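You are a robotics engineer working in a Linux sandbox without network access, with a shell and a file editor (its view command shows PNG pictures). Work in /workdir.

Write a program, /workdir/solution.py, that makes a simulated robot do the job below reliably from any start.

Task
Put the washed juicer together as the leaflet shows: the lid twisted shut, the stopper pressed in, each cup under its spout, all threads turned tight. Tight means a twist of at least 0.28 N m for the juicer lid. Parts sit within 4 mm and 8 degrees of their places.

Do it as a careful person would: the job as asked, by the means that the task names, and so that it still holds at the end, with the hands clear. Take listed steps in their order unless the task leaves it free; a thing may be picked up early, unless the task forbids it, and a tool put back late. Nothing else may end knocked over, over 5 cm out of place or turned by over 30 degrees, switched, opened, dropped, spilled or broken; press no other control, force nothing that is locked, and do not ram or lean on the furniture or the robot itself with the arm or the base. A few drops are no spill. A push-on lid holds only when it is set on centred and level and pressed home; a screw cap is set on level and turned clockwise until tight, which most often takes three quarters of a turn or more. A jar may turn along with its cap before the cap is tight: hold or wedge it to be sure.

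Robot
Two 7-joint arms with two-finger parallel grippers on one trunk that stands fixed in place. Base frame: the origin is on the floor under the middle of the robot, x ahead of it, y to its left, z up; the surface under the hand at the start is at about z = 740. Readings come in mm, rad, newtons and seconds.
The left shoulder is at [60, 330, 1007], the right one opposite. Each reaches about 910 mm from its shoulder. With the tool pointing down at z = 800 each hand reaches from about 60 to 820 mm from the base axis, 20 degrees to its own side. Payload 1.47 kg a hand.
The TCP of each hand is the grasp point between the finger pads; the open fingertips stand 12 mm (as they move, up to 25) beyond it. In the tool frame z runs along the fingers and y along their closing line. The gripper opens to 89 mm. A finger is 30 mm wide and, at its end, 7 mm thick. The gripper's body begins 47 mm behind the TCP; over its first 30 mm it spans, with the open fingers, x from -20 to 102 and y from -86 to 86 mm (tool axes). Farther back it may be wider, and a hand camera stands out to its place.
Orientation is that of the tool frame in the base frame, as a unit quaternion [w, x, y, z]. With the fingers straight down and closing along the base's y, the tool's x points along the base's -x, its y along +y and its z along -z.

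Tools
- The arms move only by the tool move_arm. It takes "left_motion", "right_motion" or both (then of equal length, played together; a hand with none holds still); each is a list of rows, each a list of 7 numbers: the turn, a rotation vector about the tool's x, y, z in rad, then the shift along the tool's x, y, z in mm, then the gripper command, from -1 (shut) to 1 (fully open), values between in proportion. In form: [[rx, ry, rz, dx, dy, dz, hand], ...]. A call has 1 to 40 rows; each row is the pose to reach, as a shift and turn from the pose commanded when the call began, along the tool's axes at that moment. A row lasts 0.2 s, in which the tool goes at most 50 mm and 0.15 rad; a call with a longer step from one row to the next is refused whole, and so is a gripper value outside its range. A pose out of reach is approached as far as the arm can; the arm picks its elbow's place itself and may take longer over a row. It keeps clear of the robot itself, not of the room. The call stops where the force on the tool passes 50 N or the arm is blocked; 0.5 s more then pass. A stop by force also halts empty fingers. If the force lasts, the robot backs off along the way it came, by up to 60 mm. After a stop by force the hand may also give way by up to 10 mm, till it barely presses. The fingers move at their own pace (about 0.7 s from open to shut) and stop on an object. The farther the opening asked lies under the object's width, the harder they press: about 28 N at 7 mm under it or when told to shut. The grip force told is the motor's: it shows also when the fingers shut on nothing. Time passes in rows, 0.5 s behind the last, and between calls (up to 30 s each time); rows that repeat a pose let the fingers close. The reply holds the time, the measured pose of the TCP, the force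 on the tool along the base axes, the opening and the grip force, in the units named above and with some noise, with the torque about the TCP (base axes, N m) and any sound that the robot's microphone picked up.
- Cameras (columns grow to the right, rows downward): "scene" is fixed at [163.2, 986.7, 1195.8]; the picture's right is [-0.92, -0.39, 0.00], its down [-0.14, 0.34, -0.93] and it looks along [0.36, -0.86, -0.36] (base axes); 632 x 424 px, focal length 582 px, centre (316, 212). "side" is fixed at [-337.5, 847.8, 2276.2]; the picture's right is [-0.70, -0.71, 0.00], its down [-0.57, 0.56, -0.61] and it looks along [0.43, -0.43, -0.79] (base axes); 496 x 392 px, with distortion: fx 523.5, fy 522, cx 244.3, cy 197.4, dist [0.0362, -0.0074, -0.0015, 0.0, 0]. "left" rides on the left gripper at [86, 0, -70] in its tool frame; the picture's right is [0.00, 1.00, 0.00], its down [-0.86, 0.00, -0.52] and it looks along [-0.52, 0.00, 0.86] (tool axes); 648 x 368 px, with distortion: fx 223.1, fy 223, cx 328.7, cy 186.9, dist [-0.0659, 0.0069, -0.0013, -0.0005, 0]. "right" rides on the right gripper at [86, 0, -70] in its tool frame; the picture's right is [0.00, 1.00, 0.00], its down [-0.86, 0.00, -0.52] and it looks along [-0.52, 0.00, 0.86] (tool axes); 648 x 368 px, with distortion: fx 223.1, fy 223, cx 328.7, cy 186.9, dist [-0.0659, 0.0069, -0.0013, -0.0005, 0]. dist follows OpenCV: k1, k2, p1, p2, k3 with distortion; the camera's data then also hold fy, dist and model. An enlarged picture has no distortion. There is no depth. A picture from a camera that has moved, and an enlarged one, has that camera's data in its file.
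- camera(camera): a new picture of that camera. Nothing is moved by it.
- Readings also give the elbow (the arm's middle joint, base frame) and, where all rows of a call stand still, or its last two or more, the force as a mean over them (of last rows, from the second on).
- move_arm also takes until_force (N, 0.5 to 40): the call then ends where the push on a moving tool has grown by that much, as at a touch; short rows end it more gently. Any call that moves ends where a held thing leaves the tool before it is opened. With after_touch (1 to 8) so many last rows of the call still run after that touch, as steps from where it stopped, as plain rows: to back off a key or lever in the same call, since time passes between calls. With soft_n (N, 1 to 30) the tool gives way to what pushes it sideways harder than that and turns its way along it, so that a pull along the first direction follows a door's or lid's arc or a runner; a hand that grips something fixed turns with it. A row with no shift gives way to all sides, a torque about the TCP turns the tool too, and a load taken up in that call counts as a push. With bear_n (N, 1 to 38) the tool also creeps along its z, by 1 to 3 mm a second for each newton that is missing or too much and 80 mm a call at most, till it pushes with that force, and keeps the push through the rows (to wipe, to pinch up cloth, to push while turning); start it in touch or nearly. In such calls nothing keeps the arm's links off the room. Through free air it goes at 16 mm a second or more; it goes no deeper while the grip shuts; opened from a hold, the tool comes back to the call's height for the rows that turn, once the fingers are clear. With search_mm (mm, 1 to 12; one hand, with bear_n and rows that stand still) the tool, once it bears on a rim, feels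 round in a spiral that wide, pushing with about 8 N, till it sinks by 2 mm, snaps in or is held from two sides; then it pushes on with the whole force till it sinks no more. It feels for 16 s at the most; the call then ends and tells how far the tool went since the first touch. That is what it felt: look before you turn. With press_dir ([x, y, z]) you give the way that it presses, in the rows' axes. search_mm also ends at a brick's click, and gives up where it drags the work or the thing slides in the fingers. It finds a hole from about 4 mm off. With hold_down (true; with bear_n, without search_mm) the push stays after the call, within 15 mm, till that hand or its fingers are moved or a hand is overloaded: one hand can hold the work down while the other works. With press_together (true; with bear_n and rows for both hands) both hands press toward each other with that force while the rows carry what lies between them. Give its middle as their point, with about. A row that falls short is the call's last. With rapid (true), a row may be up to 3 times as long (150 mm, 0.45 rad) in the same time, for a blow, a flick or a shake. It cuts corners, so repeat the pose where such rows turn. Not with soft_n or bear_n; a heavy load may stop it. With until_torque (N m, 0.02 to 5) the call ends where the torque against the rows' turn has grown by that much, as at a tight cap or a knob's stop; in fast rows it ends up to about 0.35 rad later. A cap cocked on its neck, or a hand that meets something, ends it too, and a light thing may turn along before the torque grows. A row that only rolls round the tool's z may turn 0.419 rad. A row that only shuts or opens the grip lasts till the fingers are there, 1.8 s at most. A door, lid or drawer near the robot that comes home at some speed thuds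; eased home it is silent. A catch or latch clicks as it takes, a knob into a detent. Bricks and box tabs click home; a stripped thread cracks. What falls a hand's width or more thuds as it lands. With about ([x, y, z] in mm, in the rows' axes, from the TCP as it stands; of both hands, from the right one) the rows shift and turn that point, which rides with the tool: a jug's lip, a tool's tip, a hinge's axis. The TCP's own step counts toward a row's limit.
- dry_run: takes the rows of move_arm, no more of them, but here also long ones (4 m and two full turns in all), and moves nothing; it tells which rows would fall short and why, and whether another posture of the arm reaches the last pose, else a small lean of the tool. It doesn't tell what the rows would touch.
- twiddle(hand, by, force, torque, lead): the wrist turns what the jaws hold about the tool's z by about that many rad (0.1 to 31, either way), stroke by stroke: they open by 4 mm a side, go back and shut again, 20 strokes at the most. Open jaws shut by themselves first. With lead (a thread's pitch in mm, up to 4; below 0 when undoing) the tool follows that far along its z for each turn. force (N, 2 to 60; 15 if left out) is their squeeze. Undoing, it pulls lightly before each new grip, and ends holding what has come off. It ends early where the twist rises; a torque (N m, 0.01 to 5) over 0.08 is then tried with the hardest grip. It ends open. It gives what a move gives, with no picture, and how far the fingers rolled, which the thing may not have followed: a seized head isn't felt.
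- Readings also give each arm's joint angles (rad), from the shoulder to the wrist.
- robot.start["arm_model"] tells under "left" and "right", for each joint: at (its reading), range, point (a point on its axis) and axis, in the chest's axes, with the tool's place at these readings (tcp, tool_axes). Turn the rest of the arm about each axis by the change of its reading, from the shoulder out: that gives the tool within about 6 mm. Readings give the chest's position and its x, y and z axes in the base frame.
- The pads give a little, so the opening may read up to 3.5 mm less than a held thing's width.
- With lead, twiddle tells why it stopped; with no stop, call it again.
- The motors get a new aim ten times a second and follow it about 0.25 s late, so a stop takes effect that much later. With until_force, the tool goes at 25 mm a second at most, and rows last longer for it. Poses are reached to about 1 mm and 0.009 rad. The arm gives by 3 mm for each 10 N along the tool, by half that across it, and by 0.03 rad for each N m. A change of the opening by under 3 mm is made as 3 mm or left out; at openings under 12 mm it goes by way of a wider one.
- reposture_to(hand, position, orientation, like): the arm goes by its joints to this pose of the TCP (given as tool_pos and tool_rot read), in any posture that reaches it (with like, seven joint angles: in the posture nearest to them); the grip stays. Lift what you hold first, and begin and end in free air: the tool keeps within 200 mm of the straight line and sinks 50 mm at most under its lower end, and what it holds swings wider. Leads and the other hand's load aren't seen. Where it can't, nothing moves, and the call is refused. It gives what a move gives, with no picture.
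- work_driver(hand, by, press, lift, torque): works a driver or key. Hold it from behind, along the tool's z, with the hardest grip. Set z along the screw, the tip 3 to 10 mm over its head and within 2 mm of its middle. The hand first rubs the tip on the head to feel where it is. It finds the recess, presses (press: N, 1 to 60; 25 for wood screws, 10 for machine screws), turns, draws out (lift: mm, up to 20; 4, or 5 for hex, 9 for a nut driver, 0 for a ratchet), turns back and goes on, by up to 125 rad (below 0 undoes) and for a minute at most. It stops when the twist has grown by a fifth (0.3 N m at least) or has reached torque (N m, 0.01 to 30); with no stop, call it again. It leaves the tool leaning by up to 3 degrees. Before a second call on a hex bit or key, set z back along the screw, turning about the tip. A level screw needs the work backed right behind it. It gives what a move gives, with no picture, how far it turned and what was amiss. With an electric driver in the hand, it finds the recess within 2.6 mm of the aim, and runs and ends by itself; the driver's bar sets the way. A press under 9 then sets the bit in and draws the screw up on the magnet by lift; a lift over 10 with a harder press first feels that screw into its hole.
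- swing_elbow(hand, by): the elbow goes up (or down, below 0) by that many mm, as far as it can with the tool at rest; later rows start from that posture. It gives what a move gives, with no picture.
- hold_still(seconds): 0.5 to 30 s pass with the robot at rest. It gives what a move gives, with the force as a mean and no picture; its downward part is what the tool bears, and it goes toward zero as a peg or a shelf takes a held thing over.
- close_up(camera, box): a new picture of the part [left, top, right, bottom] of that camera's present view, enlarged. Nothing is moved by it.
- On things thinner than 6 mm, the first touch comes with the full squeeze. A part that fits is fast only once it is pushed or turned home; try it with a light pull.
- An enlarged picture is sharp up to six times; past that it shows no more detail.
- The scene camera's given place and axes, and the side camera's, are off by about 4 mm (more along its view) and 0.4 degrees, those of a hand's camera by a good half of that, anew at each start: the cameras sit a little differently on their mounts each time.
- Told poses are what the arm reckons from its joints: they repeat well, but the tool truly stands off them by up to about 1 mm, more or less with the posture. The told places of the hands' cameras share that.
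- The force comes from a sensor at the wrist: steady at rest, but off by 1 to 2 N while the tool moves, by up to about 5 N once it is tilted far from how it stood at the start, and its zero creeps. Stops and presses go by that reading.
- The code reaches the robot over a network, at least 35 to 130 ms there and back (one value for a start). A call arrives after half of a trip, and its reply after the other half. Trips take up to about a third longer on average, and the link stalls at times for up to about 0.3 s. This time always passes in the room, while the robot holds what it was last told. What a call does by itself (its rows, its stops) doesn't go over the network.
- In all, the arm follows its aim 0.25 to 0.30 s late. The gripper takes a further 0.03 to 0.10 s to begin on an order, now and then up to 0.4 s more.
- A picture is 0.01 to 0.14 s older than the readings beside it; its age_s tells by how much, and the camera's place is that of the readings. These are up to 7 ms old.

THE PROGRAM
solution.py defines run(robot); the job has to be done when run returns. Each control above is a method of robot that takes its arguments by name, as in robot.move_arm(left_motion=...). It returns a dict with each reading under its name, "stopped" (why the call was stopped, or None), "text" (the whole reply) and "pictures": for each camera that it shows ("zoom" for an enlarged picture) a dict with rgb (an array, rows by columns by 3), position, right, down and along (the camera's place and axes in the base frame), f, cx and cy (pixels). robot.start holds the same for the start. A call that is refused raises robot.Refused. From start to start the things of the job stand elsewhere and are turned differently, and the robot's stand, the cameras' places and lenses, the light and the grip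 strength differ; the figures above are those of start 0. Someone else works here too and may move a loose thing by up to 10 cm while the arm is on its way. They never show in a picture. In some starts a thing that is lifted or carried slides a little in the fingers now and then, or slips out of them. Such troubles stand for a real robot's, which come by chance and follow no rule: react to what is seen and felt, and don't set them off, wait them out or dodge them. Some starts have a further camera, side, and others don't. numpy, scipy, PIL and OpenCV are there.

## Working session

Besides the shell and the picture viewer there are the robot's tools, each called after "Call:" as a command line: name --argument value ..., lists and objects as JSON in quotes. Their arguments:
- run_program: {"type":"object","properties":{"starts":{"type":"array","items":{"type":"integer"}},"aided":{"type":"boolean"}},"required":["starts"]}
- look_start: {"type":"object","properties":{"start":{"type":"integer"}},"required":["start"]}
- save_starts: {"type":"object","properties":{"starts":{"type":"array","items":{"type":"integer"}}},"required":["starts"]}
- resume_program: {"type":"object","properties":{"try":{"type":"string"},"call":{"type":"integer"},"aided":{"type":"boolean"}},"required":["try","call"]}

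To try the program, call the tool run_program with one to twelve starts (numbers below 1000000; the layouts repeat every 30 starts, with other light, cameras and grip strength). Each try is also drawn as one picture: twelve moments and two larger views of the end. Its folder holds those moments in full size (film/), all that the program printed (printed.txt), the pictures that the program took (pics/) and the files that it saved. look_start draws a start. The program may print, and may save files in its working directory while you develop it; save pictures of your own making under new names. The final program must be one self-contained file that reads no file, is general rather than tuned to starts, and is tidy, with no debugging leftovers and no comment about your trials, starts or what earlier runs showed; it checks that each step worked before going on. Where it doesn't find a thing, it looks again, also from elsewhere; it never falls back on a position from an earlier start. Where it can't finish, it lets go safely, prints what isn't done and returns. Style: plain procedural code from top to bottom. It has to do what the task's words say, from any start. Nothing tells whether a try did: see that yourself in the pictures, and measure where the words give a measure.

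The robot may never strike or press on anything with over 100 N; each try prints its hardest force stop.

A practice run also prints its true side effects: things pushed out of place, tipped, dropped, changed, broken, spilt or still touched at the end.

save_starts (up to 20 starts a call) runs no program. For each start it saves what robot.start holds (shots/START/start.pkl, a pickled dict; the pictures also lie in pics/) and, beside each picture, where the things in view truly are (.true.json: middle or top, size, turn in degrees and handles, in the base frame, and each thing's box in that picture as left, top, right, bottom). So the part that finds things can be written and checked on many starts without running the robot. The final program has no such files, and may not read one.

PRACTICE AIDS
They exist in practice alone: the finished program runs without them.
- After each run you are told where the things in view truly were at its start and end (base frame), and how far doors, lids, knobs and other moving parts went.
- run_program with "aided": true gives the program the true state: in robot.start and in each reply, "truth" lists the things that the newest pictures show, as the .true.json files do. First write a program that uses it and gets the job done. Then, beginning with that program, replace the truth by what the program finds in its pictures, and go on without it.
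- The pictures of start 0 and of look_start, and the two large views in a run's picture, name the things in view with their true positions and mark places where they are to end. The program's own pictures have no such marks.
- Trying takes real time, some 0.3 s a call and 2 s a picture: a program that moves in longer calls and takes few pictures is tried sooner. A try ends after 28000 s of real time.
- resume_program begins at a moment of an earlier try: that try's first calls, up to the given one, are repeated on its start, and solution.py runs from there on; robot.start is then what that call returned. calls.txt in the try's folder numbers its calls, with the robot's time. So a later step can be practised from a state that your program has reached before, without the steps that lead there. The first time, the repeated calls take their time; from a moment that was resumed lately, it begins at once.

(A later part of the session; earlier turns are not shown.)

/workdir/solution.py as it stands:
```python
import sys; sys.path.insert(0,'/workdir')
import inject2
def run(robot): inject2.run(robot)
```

```bash
cd /workdir && cp final_v5.py solution.py && cat src/f_find.py
```

```text
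# ---------------------------------------------------------------- finding things

def around(model, pose, margin):
    """Points that enclose a model with a margin."""
    hull = np.vstack([carried(pose @ place, hull_of(name)) for name, place in model.items()])
    return np.vstack([hull + shift for shift in (*np.eye(3) * margin, *np.eye(3) * -margin)])


def survey(aside):
    """Pictures of the whole worktop, two from each hand."""
    views = []
    for hand in HANDS:
        y = SIDE[hand] * (270 + aside)
        for x in (350, 510):
            travel(hand, frame((x, y, 1130), pointing(0, 30)))
            views.append(look(hand, [(*corner, world["table"] + 20) for corner in oblong(190, 340, x + 80, y)]))
        world["worktop"].setdefault(hand, worktop_colour(views[-2:]))
        rest(hand)
    return views


def least_mark(name, pose):
    """The mark from which a loose part counts as recognised; some show few edges when they lie."""
    return FAIR_MARK - 0.03 if looks_of(name, toppled(pose)).get("faint") else GOOD_MARK


def vacant(name, pose):
    """Whether no known thing stands where this part seems to be."""
    return all(np.linalg.norm((middle_of(name, pose) - middle_of(other, place))[:2]) > girth(name) / 2 + girth(other)
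               for other, place in scene().items())


def examine(name, place):
    """Look closely, from two sides, at a part near this place that may stand, lean or lie; gives its pose and mark."""
    hand, views = HANDS[int(place[1] < 0)], []
    size = np.hypot(height_of(name) / 2, radius_of(name))
    for aside, tilt in ((-35, 10), (35, 35)):
        travel(hand, view_pose(hand, place, pointing(azimuth(hand, place) + aside, tilt), 130 + size))
        views.append(look(hand, place + np.r_[np.eye(3), -np.eye(3)] * (size + 22)))
    rest(hand)
    pose, mark = fit_fallen(views, name, place, 4 + size / 12, 1500)
    if lean_of(pose) < 2.5 and not toppled(pose):
        pose = upright(middle_of(name, pose) - UP * height_of(name) / 2, yaw_of(pose))
    return pose, mark


def find_stray(views, name):
    """Find a part that has fallen or was moved, by a close look at its seat and the likeliest places in these views."""
    found = hunt(views, name) + hunt_fallen(views, name)
    guesses = [(mark, middle_of(name, pose)) for pose, mark in found if vacant(name, pose)]
    seat, examined = middle_of(name, seat_of(name)) + UP * 3, []
    if name in world["last seen"] and nearness(name, seat) > 0.85:
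        guesses.append((1.0, seat))
    for _, place in sorted(guesses, key=lambda guess: -guess[0] * nearness(name, guess[1])):
        if len(examined) < 3 and all(np.linalg.norm(place - other) > 12 for other in examined):
            examined.append(place)
            pose, mark = examine(name, place)
            if mark > least_mark(name, pose) and (place is seat or vacant(name, pose)):
                world["poses"][name] = pose
                return


def forget_doubtful(views, name):
    """Forget the places of this part's neighbours where the views do not show them, and its own if it has toppled."""
    for other, pose in neighbours(name).items():
        spread, others = leeway(other, pose, 3), scene(without=[other])
        if max(fit([view], alone(other), pose, spread, others, 500)[1] for view in views) < least_mark(other, pose):
            forget(other)
    if name in world["poses"] and toppled(pose_of(name)):
        forget(name)


def find_missing(name, in_doubt):
    """Look all over the worktop for the things whose place is not known; tells whether the motor and this part are.

    In doubt, the known places are checked first.
    """
    for aside, last_chance in ((0, False), (-90, False), (60, True)):
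        if len(world["poses"]) == len(PARTS) and not in_doubt:
            break
        views = survey(aside)
        if in_doubt:
            forget_doubtful(views, name)
        missing, in_doubt = [each for each in PARTS if each not in world["poses"]], False
        world["bare"] = np.vstack([world["bare"], bare_places(views)])
        standing = [each for each in missing if each == "motor" or each not in world["last seen"]]
        found = [(mark, each, pose) for each in standing for pose, mark in hunt(views, each)]
        for mark, each, pose in sorted(found, key=lambda entry: -entry[0]):
            if mark > GOOD_MARK + 0.05 and each not in world["poses"] and vacant(each, pose):
                world["poses"][each] = at_height(pose, floor_under(each))
        for each in missing if "motor" in world["poses"] else ():
            if each not in world["poses"] and (last_chance or each == name or each in world["last seen"]):
                find_stray(views, each)
    return {"motor", name} <= set(world["poses"])


def calibrate(hand):
    """Work out how the camera sits on the hand, and the worktop's height, from views all round the motor."""
    views, model = [], alone("motor")
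    target = world["poses"]["motor"][:3, 3] + UP * 110
    for turn, tilt, distance in ((-75, 10, 200), (-35, 30, 260), (0, 5, 190), (35, 30, 260), (75, 10, 200)):
        travel(hand, view_pose(hand, target, pointing(azimuth(hand, target) + turn, tilt), distance))
        views.append(look(hand, around(model, world["poses"]["motor"], 8)))
    rest(hand)
    others = scene(without=model)
    pose, mark = fit_loose(views[2:3], "motor", world["poses"]["motor"], 5)
    shown = [features(view, model, pose, others)[0] for view in views]
    change, mount = refine(views, shown, pose, (3, 3, 4, 0, 0, 2), np.zeros(6), (6, 5, 4, 3, 2, 1.2, 0.8, 0.8),
                           (3, 3, 4, 0.4, 0.4, 0.4))
    pose = nudged(pose, change)
    marks = [likeness(dict(view, camera=nudged(view["camera"], mount)), edges, [], pose[None], 0.8)[0][0]
             for view, edges in zip(views, shown)]
    if min(mark, *marks) < GOOD_MARK:
        lose("motor")
    world["mount"][hand] = nudged(world["mount"][hand], mount)
    world["heights"][hand] = pose[2, 3]
    world["table"] = np.mean([TABLE, *world["heights"].values()])
    world["poses"]["motor"] = pose
    for name, place in world["poses"].items():
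        world["poses"][name] = at_height(place, floor_under(name))


def sight(hand, name):
    """Look at a loose part from above, to see that it still stands where it did."""
    pose = world["poses"][name]
    target = carried(pose, UP * height_of(name) * 0.8)
    travel(hand, view_pose(hand, target, pointing(azimuth(hand, target), 30), 150 + radius_of(name)))
    view = look(hand, around(alone(name), pose, 22))
    world["poses"][name], mark = fit_loose([view], name, pose, 7)
    if mark < least_mark(name, pose):
        lose(name)
    return view


def seat_ball(name):
    """The part of the stack that a part goes into: a ball in the motor's frame."""
    x, y, _ = PARTS[name]["seat"]
    return x, y, PARTS[name]["entry"] - 12, girth(name) + 38


def in_hand(hand):
    """The part that a hand holds, as a model in the base frame."""
    name = world["holding"][hand]
    return {name: tool(hand) @ world["load"]} if name else {}


def find_stack(hand, name):
    """See where the motor stands now, above all around this part's seat; returns the close view, if it is there."""
    model, others = stack(), {**scene(without=stack()), **in_hand(hand)}
    for reach, tries, wanted in ((3, 1000, FAIR_MARK + 0.04), (45, 30000, GOOD_MARK)):
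        view = look(hand, around(model, world["poses"]["motor"], 20 + 2 * reach))
        spread = (reach, reach, 0, 0, 0, 0.5 + reach / 6)
        pose, mark = fit([view], model, world["poses"]["motor"], spread, others, tries)
        if mark > wanted:
            break
    else:
        return None
    world["poses"]["motor"] = pose
    x, y, z, radius = seat_ball(name)
    seat = pose @ frame((x, y, z))
    view = look(hand, np.vstack([around(alone(name), seat_of(name), 12), carried(seat, spots(radius - 15, 0))]))
    model = {each: frame((-x, -y, -z)) @ place for each, place in model.items()}
    seat, mark = fit([view], model, seat, (1, 1, 0, 0, 0, 0.3), others, 500, (0, 0, 0, radius))
    if mark > GOOD_MARK:
        world["poses"]["motor"] = seat @ frame((-x, -y, -z))
    return view


def check_load(hand):
    """See how the part lies in the fingers, along which it may have slid."""
    name = world["holding"][hand]
    model, others = {name: world["load"]}, scene(without=[name])
    slides = np.arange(0, min(grip_depth(name), 35), 4.0)
    starts = [tool(hand) @ frame(slide_way(hand) * slide) for slide in slides]
    view = look(hand, np.vstack([around(model, starts[0], 10), around(model, starts[-1], 5)]))
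    turn = 0.3 if PARTS[name]["grip"]["width"] > 6 else 1.5
    found = []
    for slide, start in zip(slides, starts):
        spread = (1.5 + slide * lean_of(start) / 120, 0.7, 1.7 if slide else 0.7, turn, 1.5, turn)
        pose, mark = fit([view], model, start, spread, others, 1500)
        found.append((mark - 0.03 * (slide > 0) - 0.08 * apart(pose, starts[0]) / grip_depth(name), pose))
    if max(mark for mark, _ in found) < (GOOD_MARK + 0.08 if "wall" in PARTS[name]["grip"] else FAIR_MARK + 0.04):
        pose, mark = fit([view], model, starts[1], (7, 1.5, 4, 2 * turn, 6, 2 * turn), others, 15000)
        found.append((mark - 0.05, pose))
    mark, pose = max(found, key=lambda each: each[0])
    if mark < FAIR_MARK:
        raise Setback("it was not recognised in the fingers")
    world["load"] = inverse(tool(hand)) @ pose @ world["load"]


def peek_pose(hand, name, above):
    """A pose near the one above the seat from which the camera sees the seat past the held part."""
    things, ball, points = columns(without=[name]), seat_ball(name), hand_points(hand)
    distances, options = np.array((0.6, 1.2, 1.9)) * girth(name) + 12, []
    for away, angle, rise in itertools.product(distances, range(0, 360, 45), (10, 40)):
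        pose = shifted(above, (*arc(away, angle)[0], rise))
        if strain(hand, pose) < np.inf and room(carried(pose, points), things * (1, 1, 0, 1, 1)) > 12:
            view = dict(camera=pose @ world["mount"][hand], focal=225, centre=np.array([300, 180]),
                        image=np.empty((360, 600, 0)), grippers=[(pose, opening(hand))])
            edges, _ = features(view, stack(), world["poses"]["motor"], {name: pose @ world["load"]}, ball)
            options.append((np.log(len(edges) + 1) - (away + rise) / 500 - strain(hand, pose) / 20, pose))
    return max(options, key=lambda option: option[0], default=(0, above))[1]
```

```bash
cd /workdir && cat src/a_base.py src/c_plan.py
```

```text
"""Put a slow juicer together in the order of its leaflet.

Lengths are in mm and angles in degrees unless a name says otherwise. A pose is
a 4 x 4 matrix. A part's frame lies in the middle of its foot with z up; the
motor's x points away from its switch and its y towards the pulp side.
"""
import functools
import itertools
import re

import cv2
import numpy as np
from scipy.optimize import least_squares
from scipy.spatial.transform import Rotation

HANDS = ("left", "right")
OTHER = {"left": "right", "right": "left"}
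SIDE = {"left": 1, "right": -1}
UP = np.array([0.0, 0.0, 1.0])
FULL_OPENING = 89.0
TABLE = 740.0
TRAY_FLOOR = 4.0
TIGHT = 0.39
GENTLE_PUSH = 10
LONGEST_STRETCH = 640.0
CAMERA_PLACE = np.array([86.0, 0.0, -70.0])
CAMERA_AXES = np.array([[0.0, 1.0, 0.0], [-0.855, 0.0, -0.518], [-0.518, 0.0, 0.855]]).T
# Colours next to the worktop's: log red/green, log blue/green and log brightness, then the spread of each.
COLOURS = {"black": (-0.27, 0.36, -1.15, 0.12, 0.14, 0.65), "grey": (-0.26, 0.33, -0.28, 0.12, 0.14, 0.5),
           "white": (-0.26, 0.33, 0.4, 0.12, 0.14, 0.5), "orange": (0.44, -0.65, -0.95, 0.16, 0.33, 0.8),
           "amber": (0.11, -0.35, -0.55, 0.13, 0.3, 0.55), "brown": (0.12, 0.06, -1.35, 0.14, 0.16, 0.7),
           "red": (0.8, 0.29, -1.0, 0.3, 0.17, 0.65), "pitch": (-0.27, 0.35, -2.6, 0.14, 0.16, 0.6)}
GOOD_MARK = 0.33
FAIR_MARK = 0.23
RANDOM = np.random.default_rng(0)
REST_JOINTS = np.array([0.0, -0.8, 0.0, 2.2, 0.0, 1.7, 0.0])

# What is known at the moment: filled by run() and kept up to date by every step.
world = {}


class Setback(Exception):
    """A step did not work out; the message says how."""


class Refusal(Setback):
    """The robot refused a call, and nothing has moved."""


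# ---------------------------------------------------------------- geometry

def unit(vector):
    return vector / np.linalg.norm(vector, axis=-1, keepdims=True)


def wrap(angle):
    return (angle + 180.0) % 360.0 - 180.0


def rotation(vector):
    return Rotation.from_rotvec(vector, degrees=True).as_matrix()


def frame(place=(0, 0, 0), axes=np.eye(3)):
    pose = np.eye(4)
    pose[:3, :3], pose[:3, 3] = axes, place
    return pose


def upright(place=(0, 0, 0), yaw=0.0):
    cos, sin = np.cos(np.radians(yaw)), np.sin(np.radians(yaw))
    return frame(place, [[cos, -sin, 0], [sin, cos, 0], [0, 0, 1]])


def shifted(pose, shift):
    return frame(pose[:3, 3] + shift, pose[:3, :3])


def at_height(pose, z):
    return shifted(pose, UP * (z - pose[2, 3]))


def nudged(pose, change):
    """The pose shifted along and turned about its own axes; several changes give several poses."""
    step = np.zeros((*change.shape[:-1], 4, 4))
    step[..., :3, :3], step[..., :3, 3], step[..., 3, 3] = rotation(change[..., 3:]), change[..., :3], 1
    return pose @ step


def carried(pose, points):
    return np.asarray(points) @ pose[:3, :3].T + pose[:3, 3]


def inverse(pose):
    return np.linalg.inv(pose)


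def bearing(vector):
    return np.degrees(np.arctan2(vector[1], vector[0]))


def yaw_of(pose):
    return bearing(pose[:3, 0])


def lean_of(pose):
    return np.degrees(np.arccos(min(1.0, abs(pose[2, 2]))))


def apart(first, second):
    return np.linalg.norm(first[:3, 3] - second[:3, 3])


def pointing(heading, tilt):
    """Tool axes: fingers down but tilted towards the heading, where the camera is."""
    return rotation(UP * heading) @ rotation([0, -tilt, 0]) @ np.diag([1.0, -1.0, -1.0])


# ---------------------------------------------------------------- reach, room and grips

def shoulder(hand):
    return np.array([60.0, 330.0 * SIDE[hand], 1007.0])


def azimuth(hand, place):
    return bearing(place[:2] - shoulder(hand)[:2])


def fingertip(opening):
    """How far the fingertips stand beyond the TCP."""
    return np.sqrt(55.0 ** 2 - (opening / 2 - 9) ** 2) - 30.0


@functools.lru_cache
def gripper_points(opening):
    """Points on the outside of the gripper and the wrist, in the tool frame."""
    tip, half, knuckle = fingertip(opening), opening / 2, 56 + 0.36 * opening
    slices = [(tip, half, half + 7), (tip - 9, half, half + 8), (tip - 18, half, half + 14),
              (tip - 30, half, half + 14), (tip - 45, half, half + 24), (-45, half, knuckle), (-65, half, knuckle)]
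    points = [(x, side * y, z) for z, near, far in slices for y in np.linspace(near, far, 4)
              for x in (-15, 0, 15) for side in (-1, 1)]
    for xs, y, zs in (((-25, 0, 30), 52, (-47, -80)), ((-58,), 40, (-80, -120)), ((60, 85, 110), 25, (-60, -95)),
                      ((-60, 0, 60), 55, (-160, -250))):
        points += list(itertools.product(xs, np.linspace(-y, y, 5), zs))
    return np.array(points)


def room(points, things):
    """The least gap between these points and the things."""
    away = np.hypot(points[:, :1] - things[:, 0], points[:, 1:2] - things[:, 1])
    beside = np.maximum(np.where(things[:, 2] > 0, things[:, 2] - away, -np.inf), away - things[:, 3])
    return np.maximum(beside, points[:, 2:] - things[:, 4]).min(initial=np.inf)


def arm_shape(hand, pose):
    """The distance from shoulder to wrist and the forearm's direction, with the elbow up."""
    along = pose[:3, 2]
    flange = pose[:3, 3] - 247 * along - shoulder(hand)
    forearm = unit(flange)
    for _ in range(3):
        wrist = flange - 76 * unit(forearm - along * (forearm @ along))
        stretch = np.linalg.norm(wrist)
        cosine = (stretch ** 2 + 351.0 ** 2 - 298.0 ** 2) / (2 * 351.0 * stretch)
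        dip = np.arccos(np.clip(cosine, -1, 1)) + 0.22
        forearm = unit(wrist) * np.cos(dip) - unit(UP - wrist * wrist[2] / stretch ** 2) * np.sin(dip)
    return stretch, forearm


def strain(hand, pose):
    """How awkward a tool pose is for the arm; infinite if it is out of reach or swings the wrist out to a wall."""
    stretch, forearm = arm_shape(hand, pose)
    bend = np.degrees(np.arccos(forearm @ pose[:3, 2]))
    bent_back = pose[:3, 2] @ unit(UP - forearm * forearm[2])
    roll = abs(wrap(yaw_of(pose) - azimuth(hand, pose[:3, 3])))
    tip, flange = SIDE[hand] * pose[1, 3], SIDE[hand] * (pose[1, 3] - 247 * pose[1, 2])
    if not (230 < stretch < LONGEST_STRETCH and 15 < bend < 130 and roll < 135 and bent_back < 0.15
            and flange < max(tip, 330) + 60 and pose[0, 2] > -0.5):
        return np.inf
    return ((max(0, stretch - 605) / 30) ** 2 + (max(0, 320 - stretch) / 60) ** 2
            + (max(0, 35 - bend) / 12) ** 2 + (roll / 90) ** 4 + (roll / 120) ** 2)


def within_reach(hand, pose):
    """The pose, drawn towards the shoulder at the same height if it is too far out."""
    for _ in range(3):
        excess = max(0.0, arm_shape(hand, pose)[0] - LONGEST_STRETCH)
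        pose = shifted(pose, unit((shoulder(hand) - pose[:3, 3]) * (1, 1, 0)) * excess)
    return pose


def arm_places(hand, joints):
    """The tool's pose and the elbow's place at these joint angles."""
    arm, poses = world["arms"][hand], [frame(UP * shoulder(hand)[2])]
    turns = rotation(np.degrees(joints - arm["at"])[:, None] * arm["axis"])
    for point, turn in zip(np.array(arm["point"]), turns):
        poses.append(poses[-1] @ frame(point - turn @ point, turn))
    return poses[-1] @ frame(arm["tcp"], np.transpose(arm["tool_axes"])), carried(poses[3], arm["point"][3])


def posture(hand, pose, joints):
    """Joint angles near these that reach the pose with the elbow up and not out towards a wall."""
    def misfit(trial):
        reached, elbow = arm_places(hand, trial)
        outward = SIDE[hand] * (elbow - shoulder(hand))[1]
        return np.r_[(reached - pose)[:3].ravel() * np.tile((40, 40, 40, 0.3), 3), trial - joints,
                     trial[[0, 2, 4]] * (0.2, 0.9, 0.2), max(0, outward - 10) / 25]

    low, high = np.transpose(world["arms"][hand]["range"])
    return least_squares(misfit, np.clip(joints, low + 0.1, high - 0.1), bounds=(low + 0.05, high - 0.05), xtol=1e-3).x


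def grasp_in_part(name, tilt, side):
    """The tool's pose in the part's frame for a grip with heading 0."""
    grip = PARTS[name]["grip"]
    axes = pointing(0, tilt)
    tip = fingertip(grip["width"])
    cos, sin = np.cos(np.radians(tilt)), np.sin(np.radians(tilt))
    if "funnel" in grip:
        radius, z = grip["funnel"]
        axes = axes @ rotation(UP * 90 * side)
        return frame(np.array([-radius, 0, z]) + axes[:, 2] * (20 - tip), axes)
    if "wall" in grip:
        depth = grip_depth(name) + 6 * sin
        back, ahead = depth * sin / cos, cos * min(30, depth / max(sin, 0.01))
        corner = ((back - ahead) / 2, side * grip["wall"], height_of(name) - depth)
    else:
        corner = (max(min(25 * sin - 15 * cos, -4), 12 - 30 * cos), 0, grip["low"])
    return frame(corner - axes @ (-15, 0, tip), axes)


def grip_depth(name):
    """How far a part can slide before it leaves the fingers."""
    return height_of(name) - PARTS[name]["grip"].get("low", height_of(name) - 20)


def passing_height(name, place):
    """The height at which a part's foot passes over all that stands around a place."""
    things = columns(without=[name])
    near = np.hypot(*(things[:, :2] - place[:2]).T) < things[:, 3] + radius_of(name) + 25
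    return things[near, 4].max(initial=world["table"] + 25) + 12


def lifted(name, pose):
    """The part's pose when it is lifted clear of all that stands around."""
    return shifted(pose, UP * (passing_height(name, pose[:3, 3]) - lowest(name, pose)))


def rim_point(name):
    """Where the free hand holds the bowl down while this part goes into its spout."""
    return carried(pose_of("bowl"), (0, -56.5 * np.sign(PARTS[name]["seat"][1]), height_of("bowl")))


def has_failed(tool_pose):
    """Whether a grip much like this one has gone wrong before."""
    return any(apart(tool_pose, failed) < 15 and np.allclose(tool_pose[:3, :3], failed[:3, :3], atol=0.45)
               for failed in world["failed grips"])


def end_cost(hand, name, pose, grasp, opening, things, wanted):
    """The cost of holding a part at this pose and straight above it."""
    tool_pose = pose @ grasp
    cost = strain(hand, tool_pose) + 30 * has_failed(tool_pose)
    if cost < np.inf:
        cost += strain(hand, lifted(name, pose) @ grasp)
    if cost < np.inf:
        gap = room(carried(tool_pose, gripper_points(opening)), things)
        cost += np.inf if gap < wanted - 8 else (max(0, wanted - gap) / 3) ** 2
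    return cost


def plan_grip(name, hands=HANDS):
    """The best hand, its grasp in the part's frame, the part's width there and its turn on the seat."""
    part, grip = PARTS[name], PARTS[name]["grip"]
    source, seat = world["poses"][name], seat_of(name)
    if "symmetry" not in part:
        source = source @ upright(yaw=-yaw_of(source))
    things = at_seat = columns(without=[name])
    if part.get("held_down"):
        at_seat = np.vstack([things, [*rim_point(name)[:2], 0, 70, np.inf]])
    if "wall" in grip:
        at_seat = things[:0]
    if apart(source, seat) < 20:
        things = at_seat
    headings = grip.get("headings", range(0, 360, 15))
    turns = range(0, 360, part.get("symmetry", 15))
    sides = (1, -1) if "wall" in grip or "funnel" in grip else (1,)
    best = (np.inf, None)
    for hand, tilt, side in itertools.product(hands, grip.get("tilts", range(0, 51, 5)), sides):
        base = tilt / 6.0 + (tilt / 20.0) ** 2 + 2 * (SIDE[hand] * (source[1, 3] - seat[1, 3]) < 0)
        if SIDE[hand] * part["seat"][1] < 0 or base > best[0]:
            continue
        level = grasp_in_part(name, tilt, side)
        setting = {}
        for heading in headings:
            crosswise = "across" in grip and heading % 180 == 90
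            width = grip["across"] if crosswise else grip["width"]
            grasp = upright(yaw=heading) @ level
            taking = base + 3 * crosswise + end_cost(hand, name, source, grasp, width + grip["gap"], things, 12)
            for turn in turns if taking < best[0] else ():
                key = (heading + turn) % 360
                if key not in setting:
                    setting[key] = end_cost(hand, name, seat, upright(yaw=key) @ level, width + 8, at_seat, 8)
                if taking + setting[key] < best[0]:
                    in_part = inverse(world["poses"][name]) @ source @ grasp
                    on_seat = turn + yaw_of(world["poses"][name]) - yaw_of(source)
                    best = (taking + setting[key], dict(hand=hand, grasp=in_part, width=width, turn=on_seat))
    return best[1]


def way_out(name, pose, grasp):
    """The shift that takes the open fingers clear of a part that they stand around."""
    grip = PARTS[name]["grip"]
    if "funnel" in grip:
        return (pose @ grasp)[:3, 2] * -34
    way = -(pose @ grasp)[:3, 2] if toppled(pose) and "wall" not in grip else pose[:3, 2]
    fingers = carried(pose @ grasp, gripper_points(grip["width"]))
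    return way * ((carried(pose, hull_of(name)) @ way).max() + 14 - (fingers @ way).min())


def loose_grasps(name, pose):
    """The ways to grip a part however it stands or lies: the grasp, the part's width and the slant to its axis."""
    grip = PARTS[name]["grip"]
    down = bearing(-pose[2, :3])
    if "wall" in grip or "funnel" in grip or not toppled(pose):
        ways = itertools.product(grip.get("headings", range(0, 360, 15)), grip.get("tilts", range(0, 61, 10)), (1, -1))
    else:
        ways = [(round(down / 90) * 90 if "across" in grip else down, slant, 1) for slant in range(30, 91, 5)]
    for heading, slant, side in ways:
        width = grip["across"] if "across" in grip and heading % 180 == 90 else grip["width"]
        grasp = upright(yaw=heading) @ grasp_in_part(name, slant, side)
        tips = carried(pose @ grasp, np.c_[oblong(15, width / 2 + 7), np.full(4, fingertip(width))])
        sunk = max(0, lowest(name, pose) + 2 - tips[:, 2].min())
        deeper = min(sunk * np.tan(np.radians(slant)), grip.get("low", 4) - 4)
        for flip in (0, 180):
            yield shifted(grasp, pose[2, :3] * sunk - UP * deeper) @ upright(yaw=flip), width, slant
    if toppled(pose):
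        yield from lying_grasps(name, pose)


def lying_grasps(name, pose):
    """Grips from above on a part that lies: end to end if it is short, or across its body if that is slim."""
    *_, radius, bottom, top = PARTS[name]["body"][0]
    if height_of(name) < 40:
        place, width, turns, rise = middle_of(name, pose), height_of(name), (90, -90), 2
    elif girth(name) < 30:
        place, width, turns, rise = carried(pose, UP * (bottom + top) / 2), 2 * radius, (0, 180), radius - 14
    else:
        return
    for turn, tilt in itertools.product(turns, (-40, -20, 0, 20, 40)):
        axes = pointing(bearing(pose[:3, 2]) + turn, tilt)
        tip = (*place[:2], lowest(name, pose) + max(rise, 2 + abs(tilt) / 4))
        yield inverse(pose) @ frame(tip - axes[:, 2] * fingertip(width), axes), width, 90


def plan_aside(name, hands=HANDS):
    """The best hand and grasp to take a part to a bare place, and its pose there: upright, or else lying handier."""
    source, things = world["poses"][name], columns(without=[name])
    needed = max(60, radius_of(name) + 10)
    places = [place for place in np.unique(world["bare"], axis=0) if room(place[None], things) > needed]
    places = sorted(places, key=lambda place: np.linalg.norm(place - source[:3, 3]))
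    places = places[::len(places) // 12 + 1]
    lying = shifted(source, -middle_of(name, source) * (1, 1, 0) - UP * lowest(name, source))
    rests = [(0, upright(place, turn)) for place in places for turn in range(0, 360, 15)]
    rests += [(extra, upright(place, top - bearing(lying[:3, 2])) @ lying)
              for place in places for extra, top in ((25, 150), (25, 210), (35, 100), (35, 260)) if toppled(source)]

    def cost_at(hand, pose, grasp, opening):
        if SIDE[hand] * pose[1, 3] < -170 or strain(hand, pose @ grasp) == np.inf:
            return np.inf
        points = gripper_points(opening)
        if carried(pose @ grasp, points[points[:, 2] < -40])[:, 2].min() < world["table"] + 18:
            return np.inf
        outside = shifted(pose, way_out(name, pose, grasp))
        costs = [end_cost(hand, name, each, grasp, opening, things, 10) for each in (pose, outside)]
        return np.mean(costs) + (lean_of(pose @ grasp) / 25) ** 2

    best = (np.inf, None)
    for hand, (grasp, width, slant) in itertools.product(hands, loose_grasps(name, source)):
        opening = width + PARTS[name]["grip"]["gap"]
        taking = cost_at(hand, source, grasp, opening)
        for extra, rest_pose in rests if taking < best[0] else ():
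            cost = taking + extra + apart(source, rest_pose) / 200
            if cost < best[0] and (toppled(rest_pose) or slant < 70):
                cost += cost_at(hand, rest_pose, grasp, opening)
                if cost < best[0]:
                    best = (cost, dict(hand=hand, grasp=grasp, width=width, rest=rest_pose))
    return best[1]


def view_pose(hand, target, axes, distance):
    """A reachable tool pose near these axes from which the hand's camera looks at the target."""
    outward = upright(yaw=azimuth(hand, target))[:3, 1]
    things, points = columns(), gripper_points(FULL_OPENING)
    options = []
    for extra in range(-30, 61, 5):
        tilted = rotation(-outward * extra) @ axes
        for away in range(int(distance), 500, 20):
            pose = frame(target - tilted @ (CAMERA_PLACE + CAMERA_AXES[:, 2] * away), tilted)
            if room(carried(pose, points), things) > 25:
                break
        options.append((strain(hand, pose) + abs(extra) / 8 + (away - distance) / 60, extra, pose))
    return within_reach(hand, min(options, key=lambda option: option[:2])[2])
```

```bash
cd /workdir && cat src/d_move.py
```

```text
# ---------------------------------------------------------------- moving

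def call(control, **arguments):
    try:
        reply = getattr(world["robot"], control)(**arguments)
    except world["robot"].Refused as refusal:
        raise Refusal(f"{control} was refused: {refusal}") from refusal
    if "left_tool_pos" in reply:
        world["reading"] = reply
    for sounds in re.findall(r"heard: (.*)", reply.get("text", "")):
        for sound in re.findall(r"snap|pop", sounds):
            world["last sound"] = sound
    return reply


def tool(hand):
    w, x, y, z = world["reading"][hand + "_tool_rot"]
    return frame(world["reading"][hand + "_tool_pos"], Rotation.from_quat([x, y, z, w]).as_matrix())


def joints_of(hand):
    return np.array(world["reading"][hand + "_joint angles"])


def opening(hand):
    return world["reading"][hand + "_opening"]


def forget(name):
    world["last seen"][name] = middle_of(name, world["poses"].pop(name))


def lose(name, how="is not where it was"):
    forget(name)
    raise Setback(f"the {name} {how}")


def check_hold(hand, reply):
    name = world["holding"][hand]
    if name and ("left the tool" in reply["text"] or opening(hand) < world["asked"][hand] + 1):
        world["holding"][hand], world["poses"][name] = None, tool(hand) @ world["load"]
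        lose(name, "slipped out of the fingers")
    return reply


def check_arrival(hand, reply, goal):
    if reply["stopped"] or apart(tool(hand), goal) > 15:
        raise Setback(f"the {hand} arm did not get where it was sent")


def play(hand, poses, **options):
    """Send the tool through these poses in one call."""
    steps = inverse(tool(hand)) @ np.array(poses)
    command = 2 * world["asked"][hand] / FULL_OPENING - 1
    rows = [[*Rotation.from_matrix(step[:3, :3]).as_rotvec(), *step[:3, 3], command] for step in steps]
    return check_hold(hand, call("move_arm", **{hand + "_motion": np.array(rows).tolist()}, **options))


def between(hand, start, goal, step):
    """Poses on the straight way; the tool rolls the way round that keeps its camera outward."""
    rolls = [azimuth(hand, pose[:3, 3]) + wrap(yaw_of(pose) - azimuth(hand, pose[:3, 3])) for pose in (start, goal)]
    first, last = (rotation(-UP * roll) @ pose[:3, :3] for roll, pose in zip(rolls, (start, goal)))
    lean = Rotation.from_matrix(last @ first.T).as_rotvec(degrees=True)
    count = int(max(apart(start, goal) / step, (abs(rolls[1] - rolls[0]) + np.linalg.norm(lean)) / 7.5)) + 1
    return [frame(start[:3, 3] + (goal[:3, 3] - start[:3, 3]) * part,
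                  rotation(UP * (rolls[0] + (rolls[1] - rolls[0]) * part)) @ rotation(lean * part) @ first)
            for part in np.arange(1, count + 1) / count]


def reposture(hand, goal, joints):
    x, y, z, w = Rotation.from_matrix(goal[:3, :3]).as_quat()
    reply = call("reposture_to", hand=hand, position=goal[:3, 3].tolist(), orientation=[w, x, y, z],
                 like=joints.tolist())
    check_arrival(hand, check_hold(hand, reply), goal)


def follow(hand, poses):
    for first in range(0, len(poses), 40):
        piece = poses[first:first + 40]
        check_arrival(hand, play(hand, piece), piece[-1])


def follow_by_joints(hand, poses):
    """Follow poses in short joint moves; on a long way the elbow would otherwise wander off to the side."""
    for piece in np.array_split(poses, (len(poses) + 3) // 4):
        try:
            reposture(hand, piece[-1], posture(hand, piece[-1], joints_of(hand)))
        except Refusal:
            follow(hand, piece)


def move(hand, goal, step=38.0, exact=False):
    """Go straight to a pose through free air."""
    follow(hand, between(hand, tool(hand), goal, step))
    for _ in range(2):
        if exact and apart(tool(hand), goal) > 0.3:
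            play(hand, between(hand, tool(hand), goal, step))


def slide_way(hand):
    """The direction in the tool frame in which a held part would slide: down along the pads and out of them."""
    return unit(unit(tool(hand)[2, :3] * (-1, 0, -1)) + UP)


def hand_points(hand):
    """Points on the gripper and on what it holds, with room for that to slide, in the tool frame."""
    name, points = world["holding"][hand], gripper_points(opening(hand))
    if not name:
        return points
    hull = carried(world["load"], hull_of(name))
    return np.vstack([points, hull, hull + slide_way(hand) * min(grip_depth(name) - 6, 25)])


def travel(hand, goal):
    """Go to a pose over all that stands on the way."""
    start, points, things = tool(hand), hand_points(hand), columns(without=[world["holding"][hand]])
    solid = np.vstack([things[np.isfinite(things[:, 4])] * (1, 1, 0, 1, 1), (0, 0, 0, 2000, world["table"] + 8)])
    height = min(start[2, 3], goal[2, 3])
    for pose in [start] + between(hand, start, goal, 30):
        while room(carried(at_height(pose, height), points), solid) < 14:
            height += 5
    corners = [start, at_height(start, max(height, start[2, 3])), at_height(goal, max(height, goal[2, 3])), goal]
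    for leg, (first, last) in enumerate(itertools.pairwise(corners)):
        poses = [within_reach(hand, pose) for pose in between(hand, first, last, 38.0)]
        if leg == 1 and len(poses) > 2:
            follow_by_joints(hand, poses)
        elif not np.allclose(first, last, atol=0.01):
            follow(hand, poses)


def set_grip(hand, width):
    world["asked"][hand] = width
    play(hand, [tool(hand)])
    return opening(hand)


def rest(hand):
    """Draw the empty hand back out of the other one's way, into its usual posture."""
    goal = frame((260, 375 * SIDE[hand], 1130), pointing(0, 0))
    facing_back = abs(wrap(yaw_of(tool(hand)) - azimuth(hand, tool(hand)[:3, 3]))) > 140
    if apart(tool(hand), goal) > 20 and not facing_back:
        travel(hand, goal)
    if np.abs(joints_of(hand) - REST_JOINTS).max() > 0.9:
        reposture(hand, goal, REST_JOINTS)


def load_on(hand):
    """The force and the torque on the tool, read while it stands still."""
    reply = call("hold_still", seconds=0.5)
    return np.array(reply[hand + "_mean force"]), np.array(reply[hand + "_ft_torque"])


def feel_way(hand, shift, step, force):
    """Shift the tool in short steps until something pushes back; tells whether something did."""
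    goal = shifted(tool(hand), shift)
    poses = between(hand, tool(hand), goal, step)
    return any(play(hand, poses[first:first + 40], until_force=force)["stopped"] for first in range(0, len(poses), 40))


def bear(hand, poses, force, **options):
    """Go through these poses while pushing straight down."""
    return play(hand, poses, bear_n=force, press_dir=(-tool(hand)[2, :3]).tolist(), **options)


def unload(hand, free):
    """Give way until the force on the tool is what it was in free air."""
    for _ in range(5):
        force = load_on(hand)[0] - free
        if np.linalg.norm(force) < 2.0:
            return
        along = tool(hand)[:3, 2]
        play(hand, [shifted(tool(hand), 0.17 * (force + along * (force @ along)))])
```

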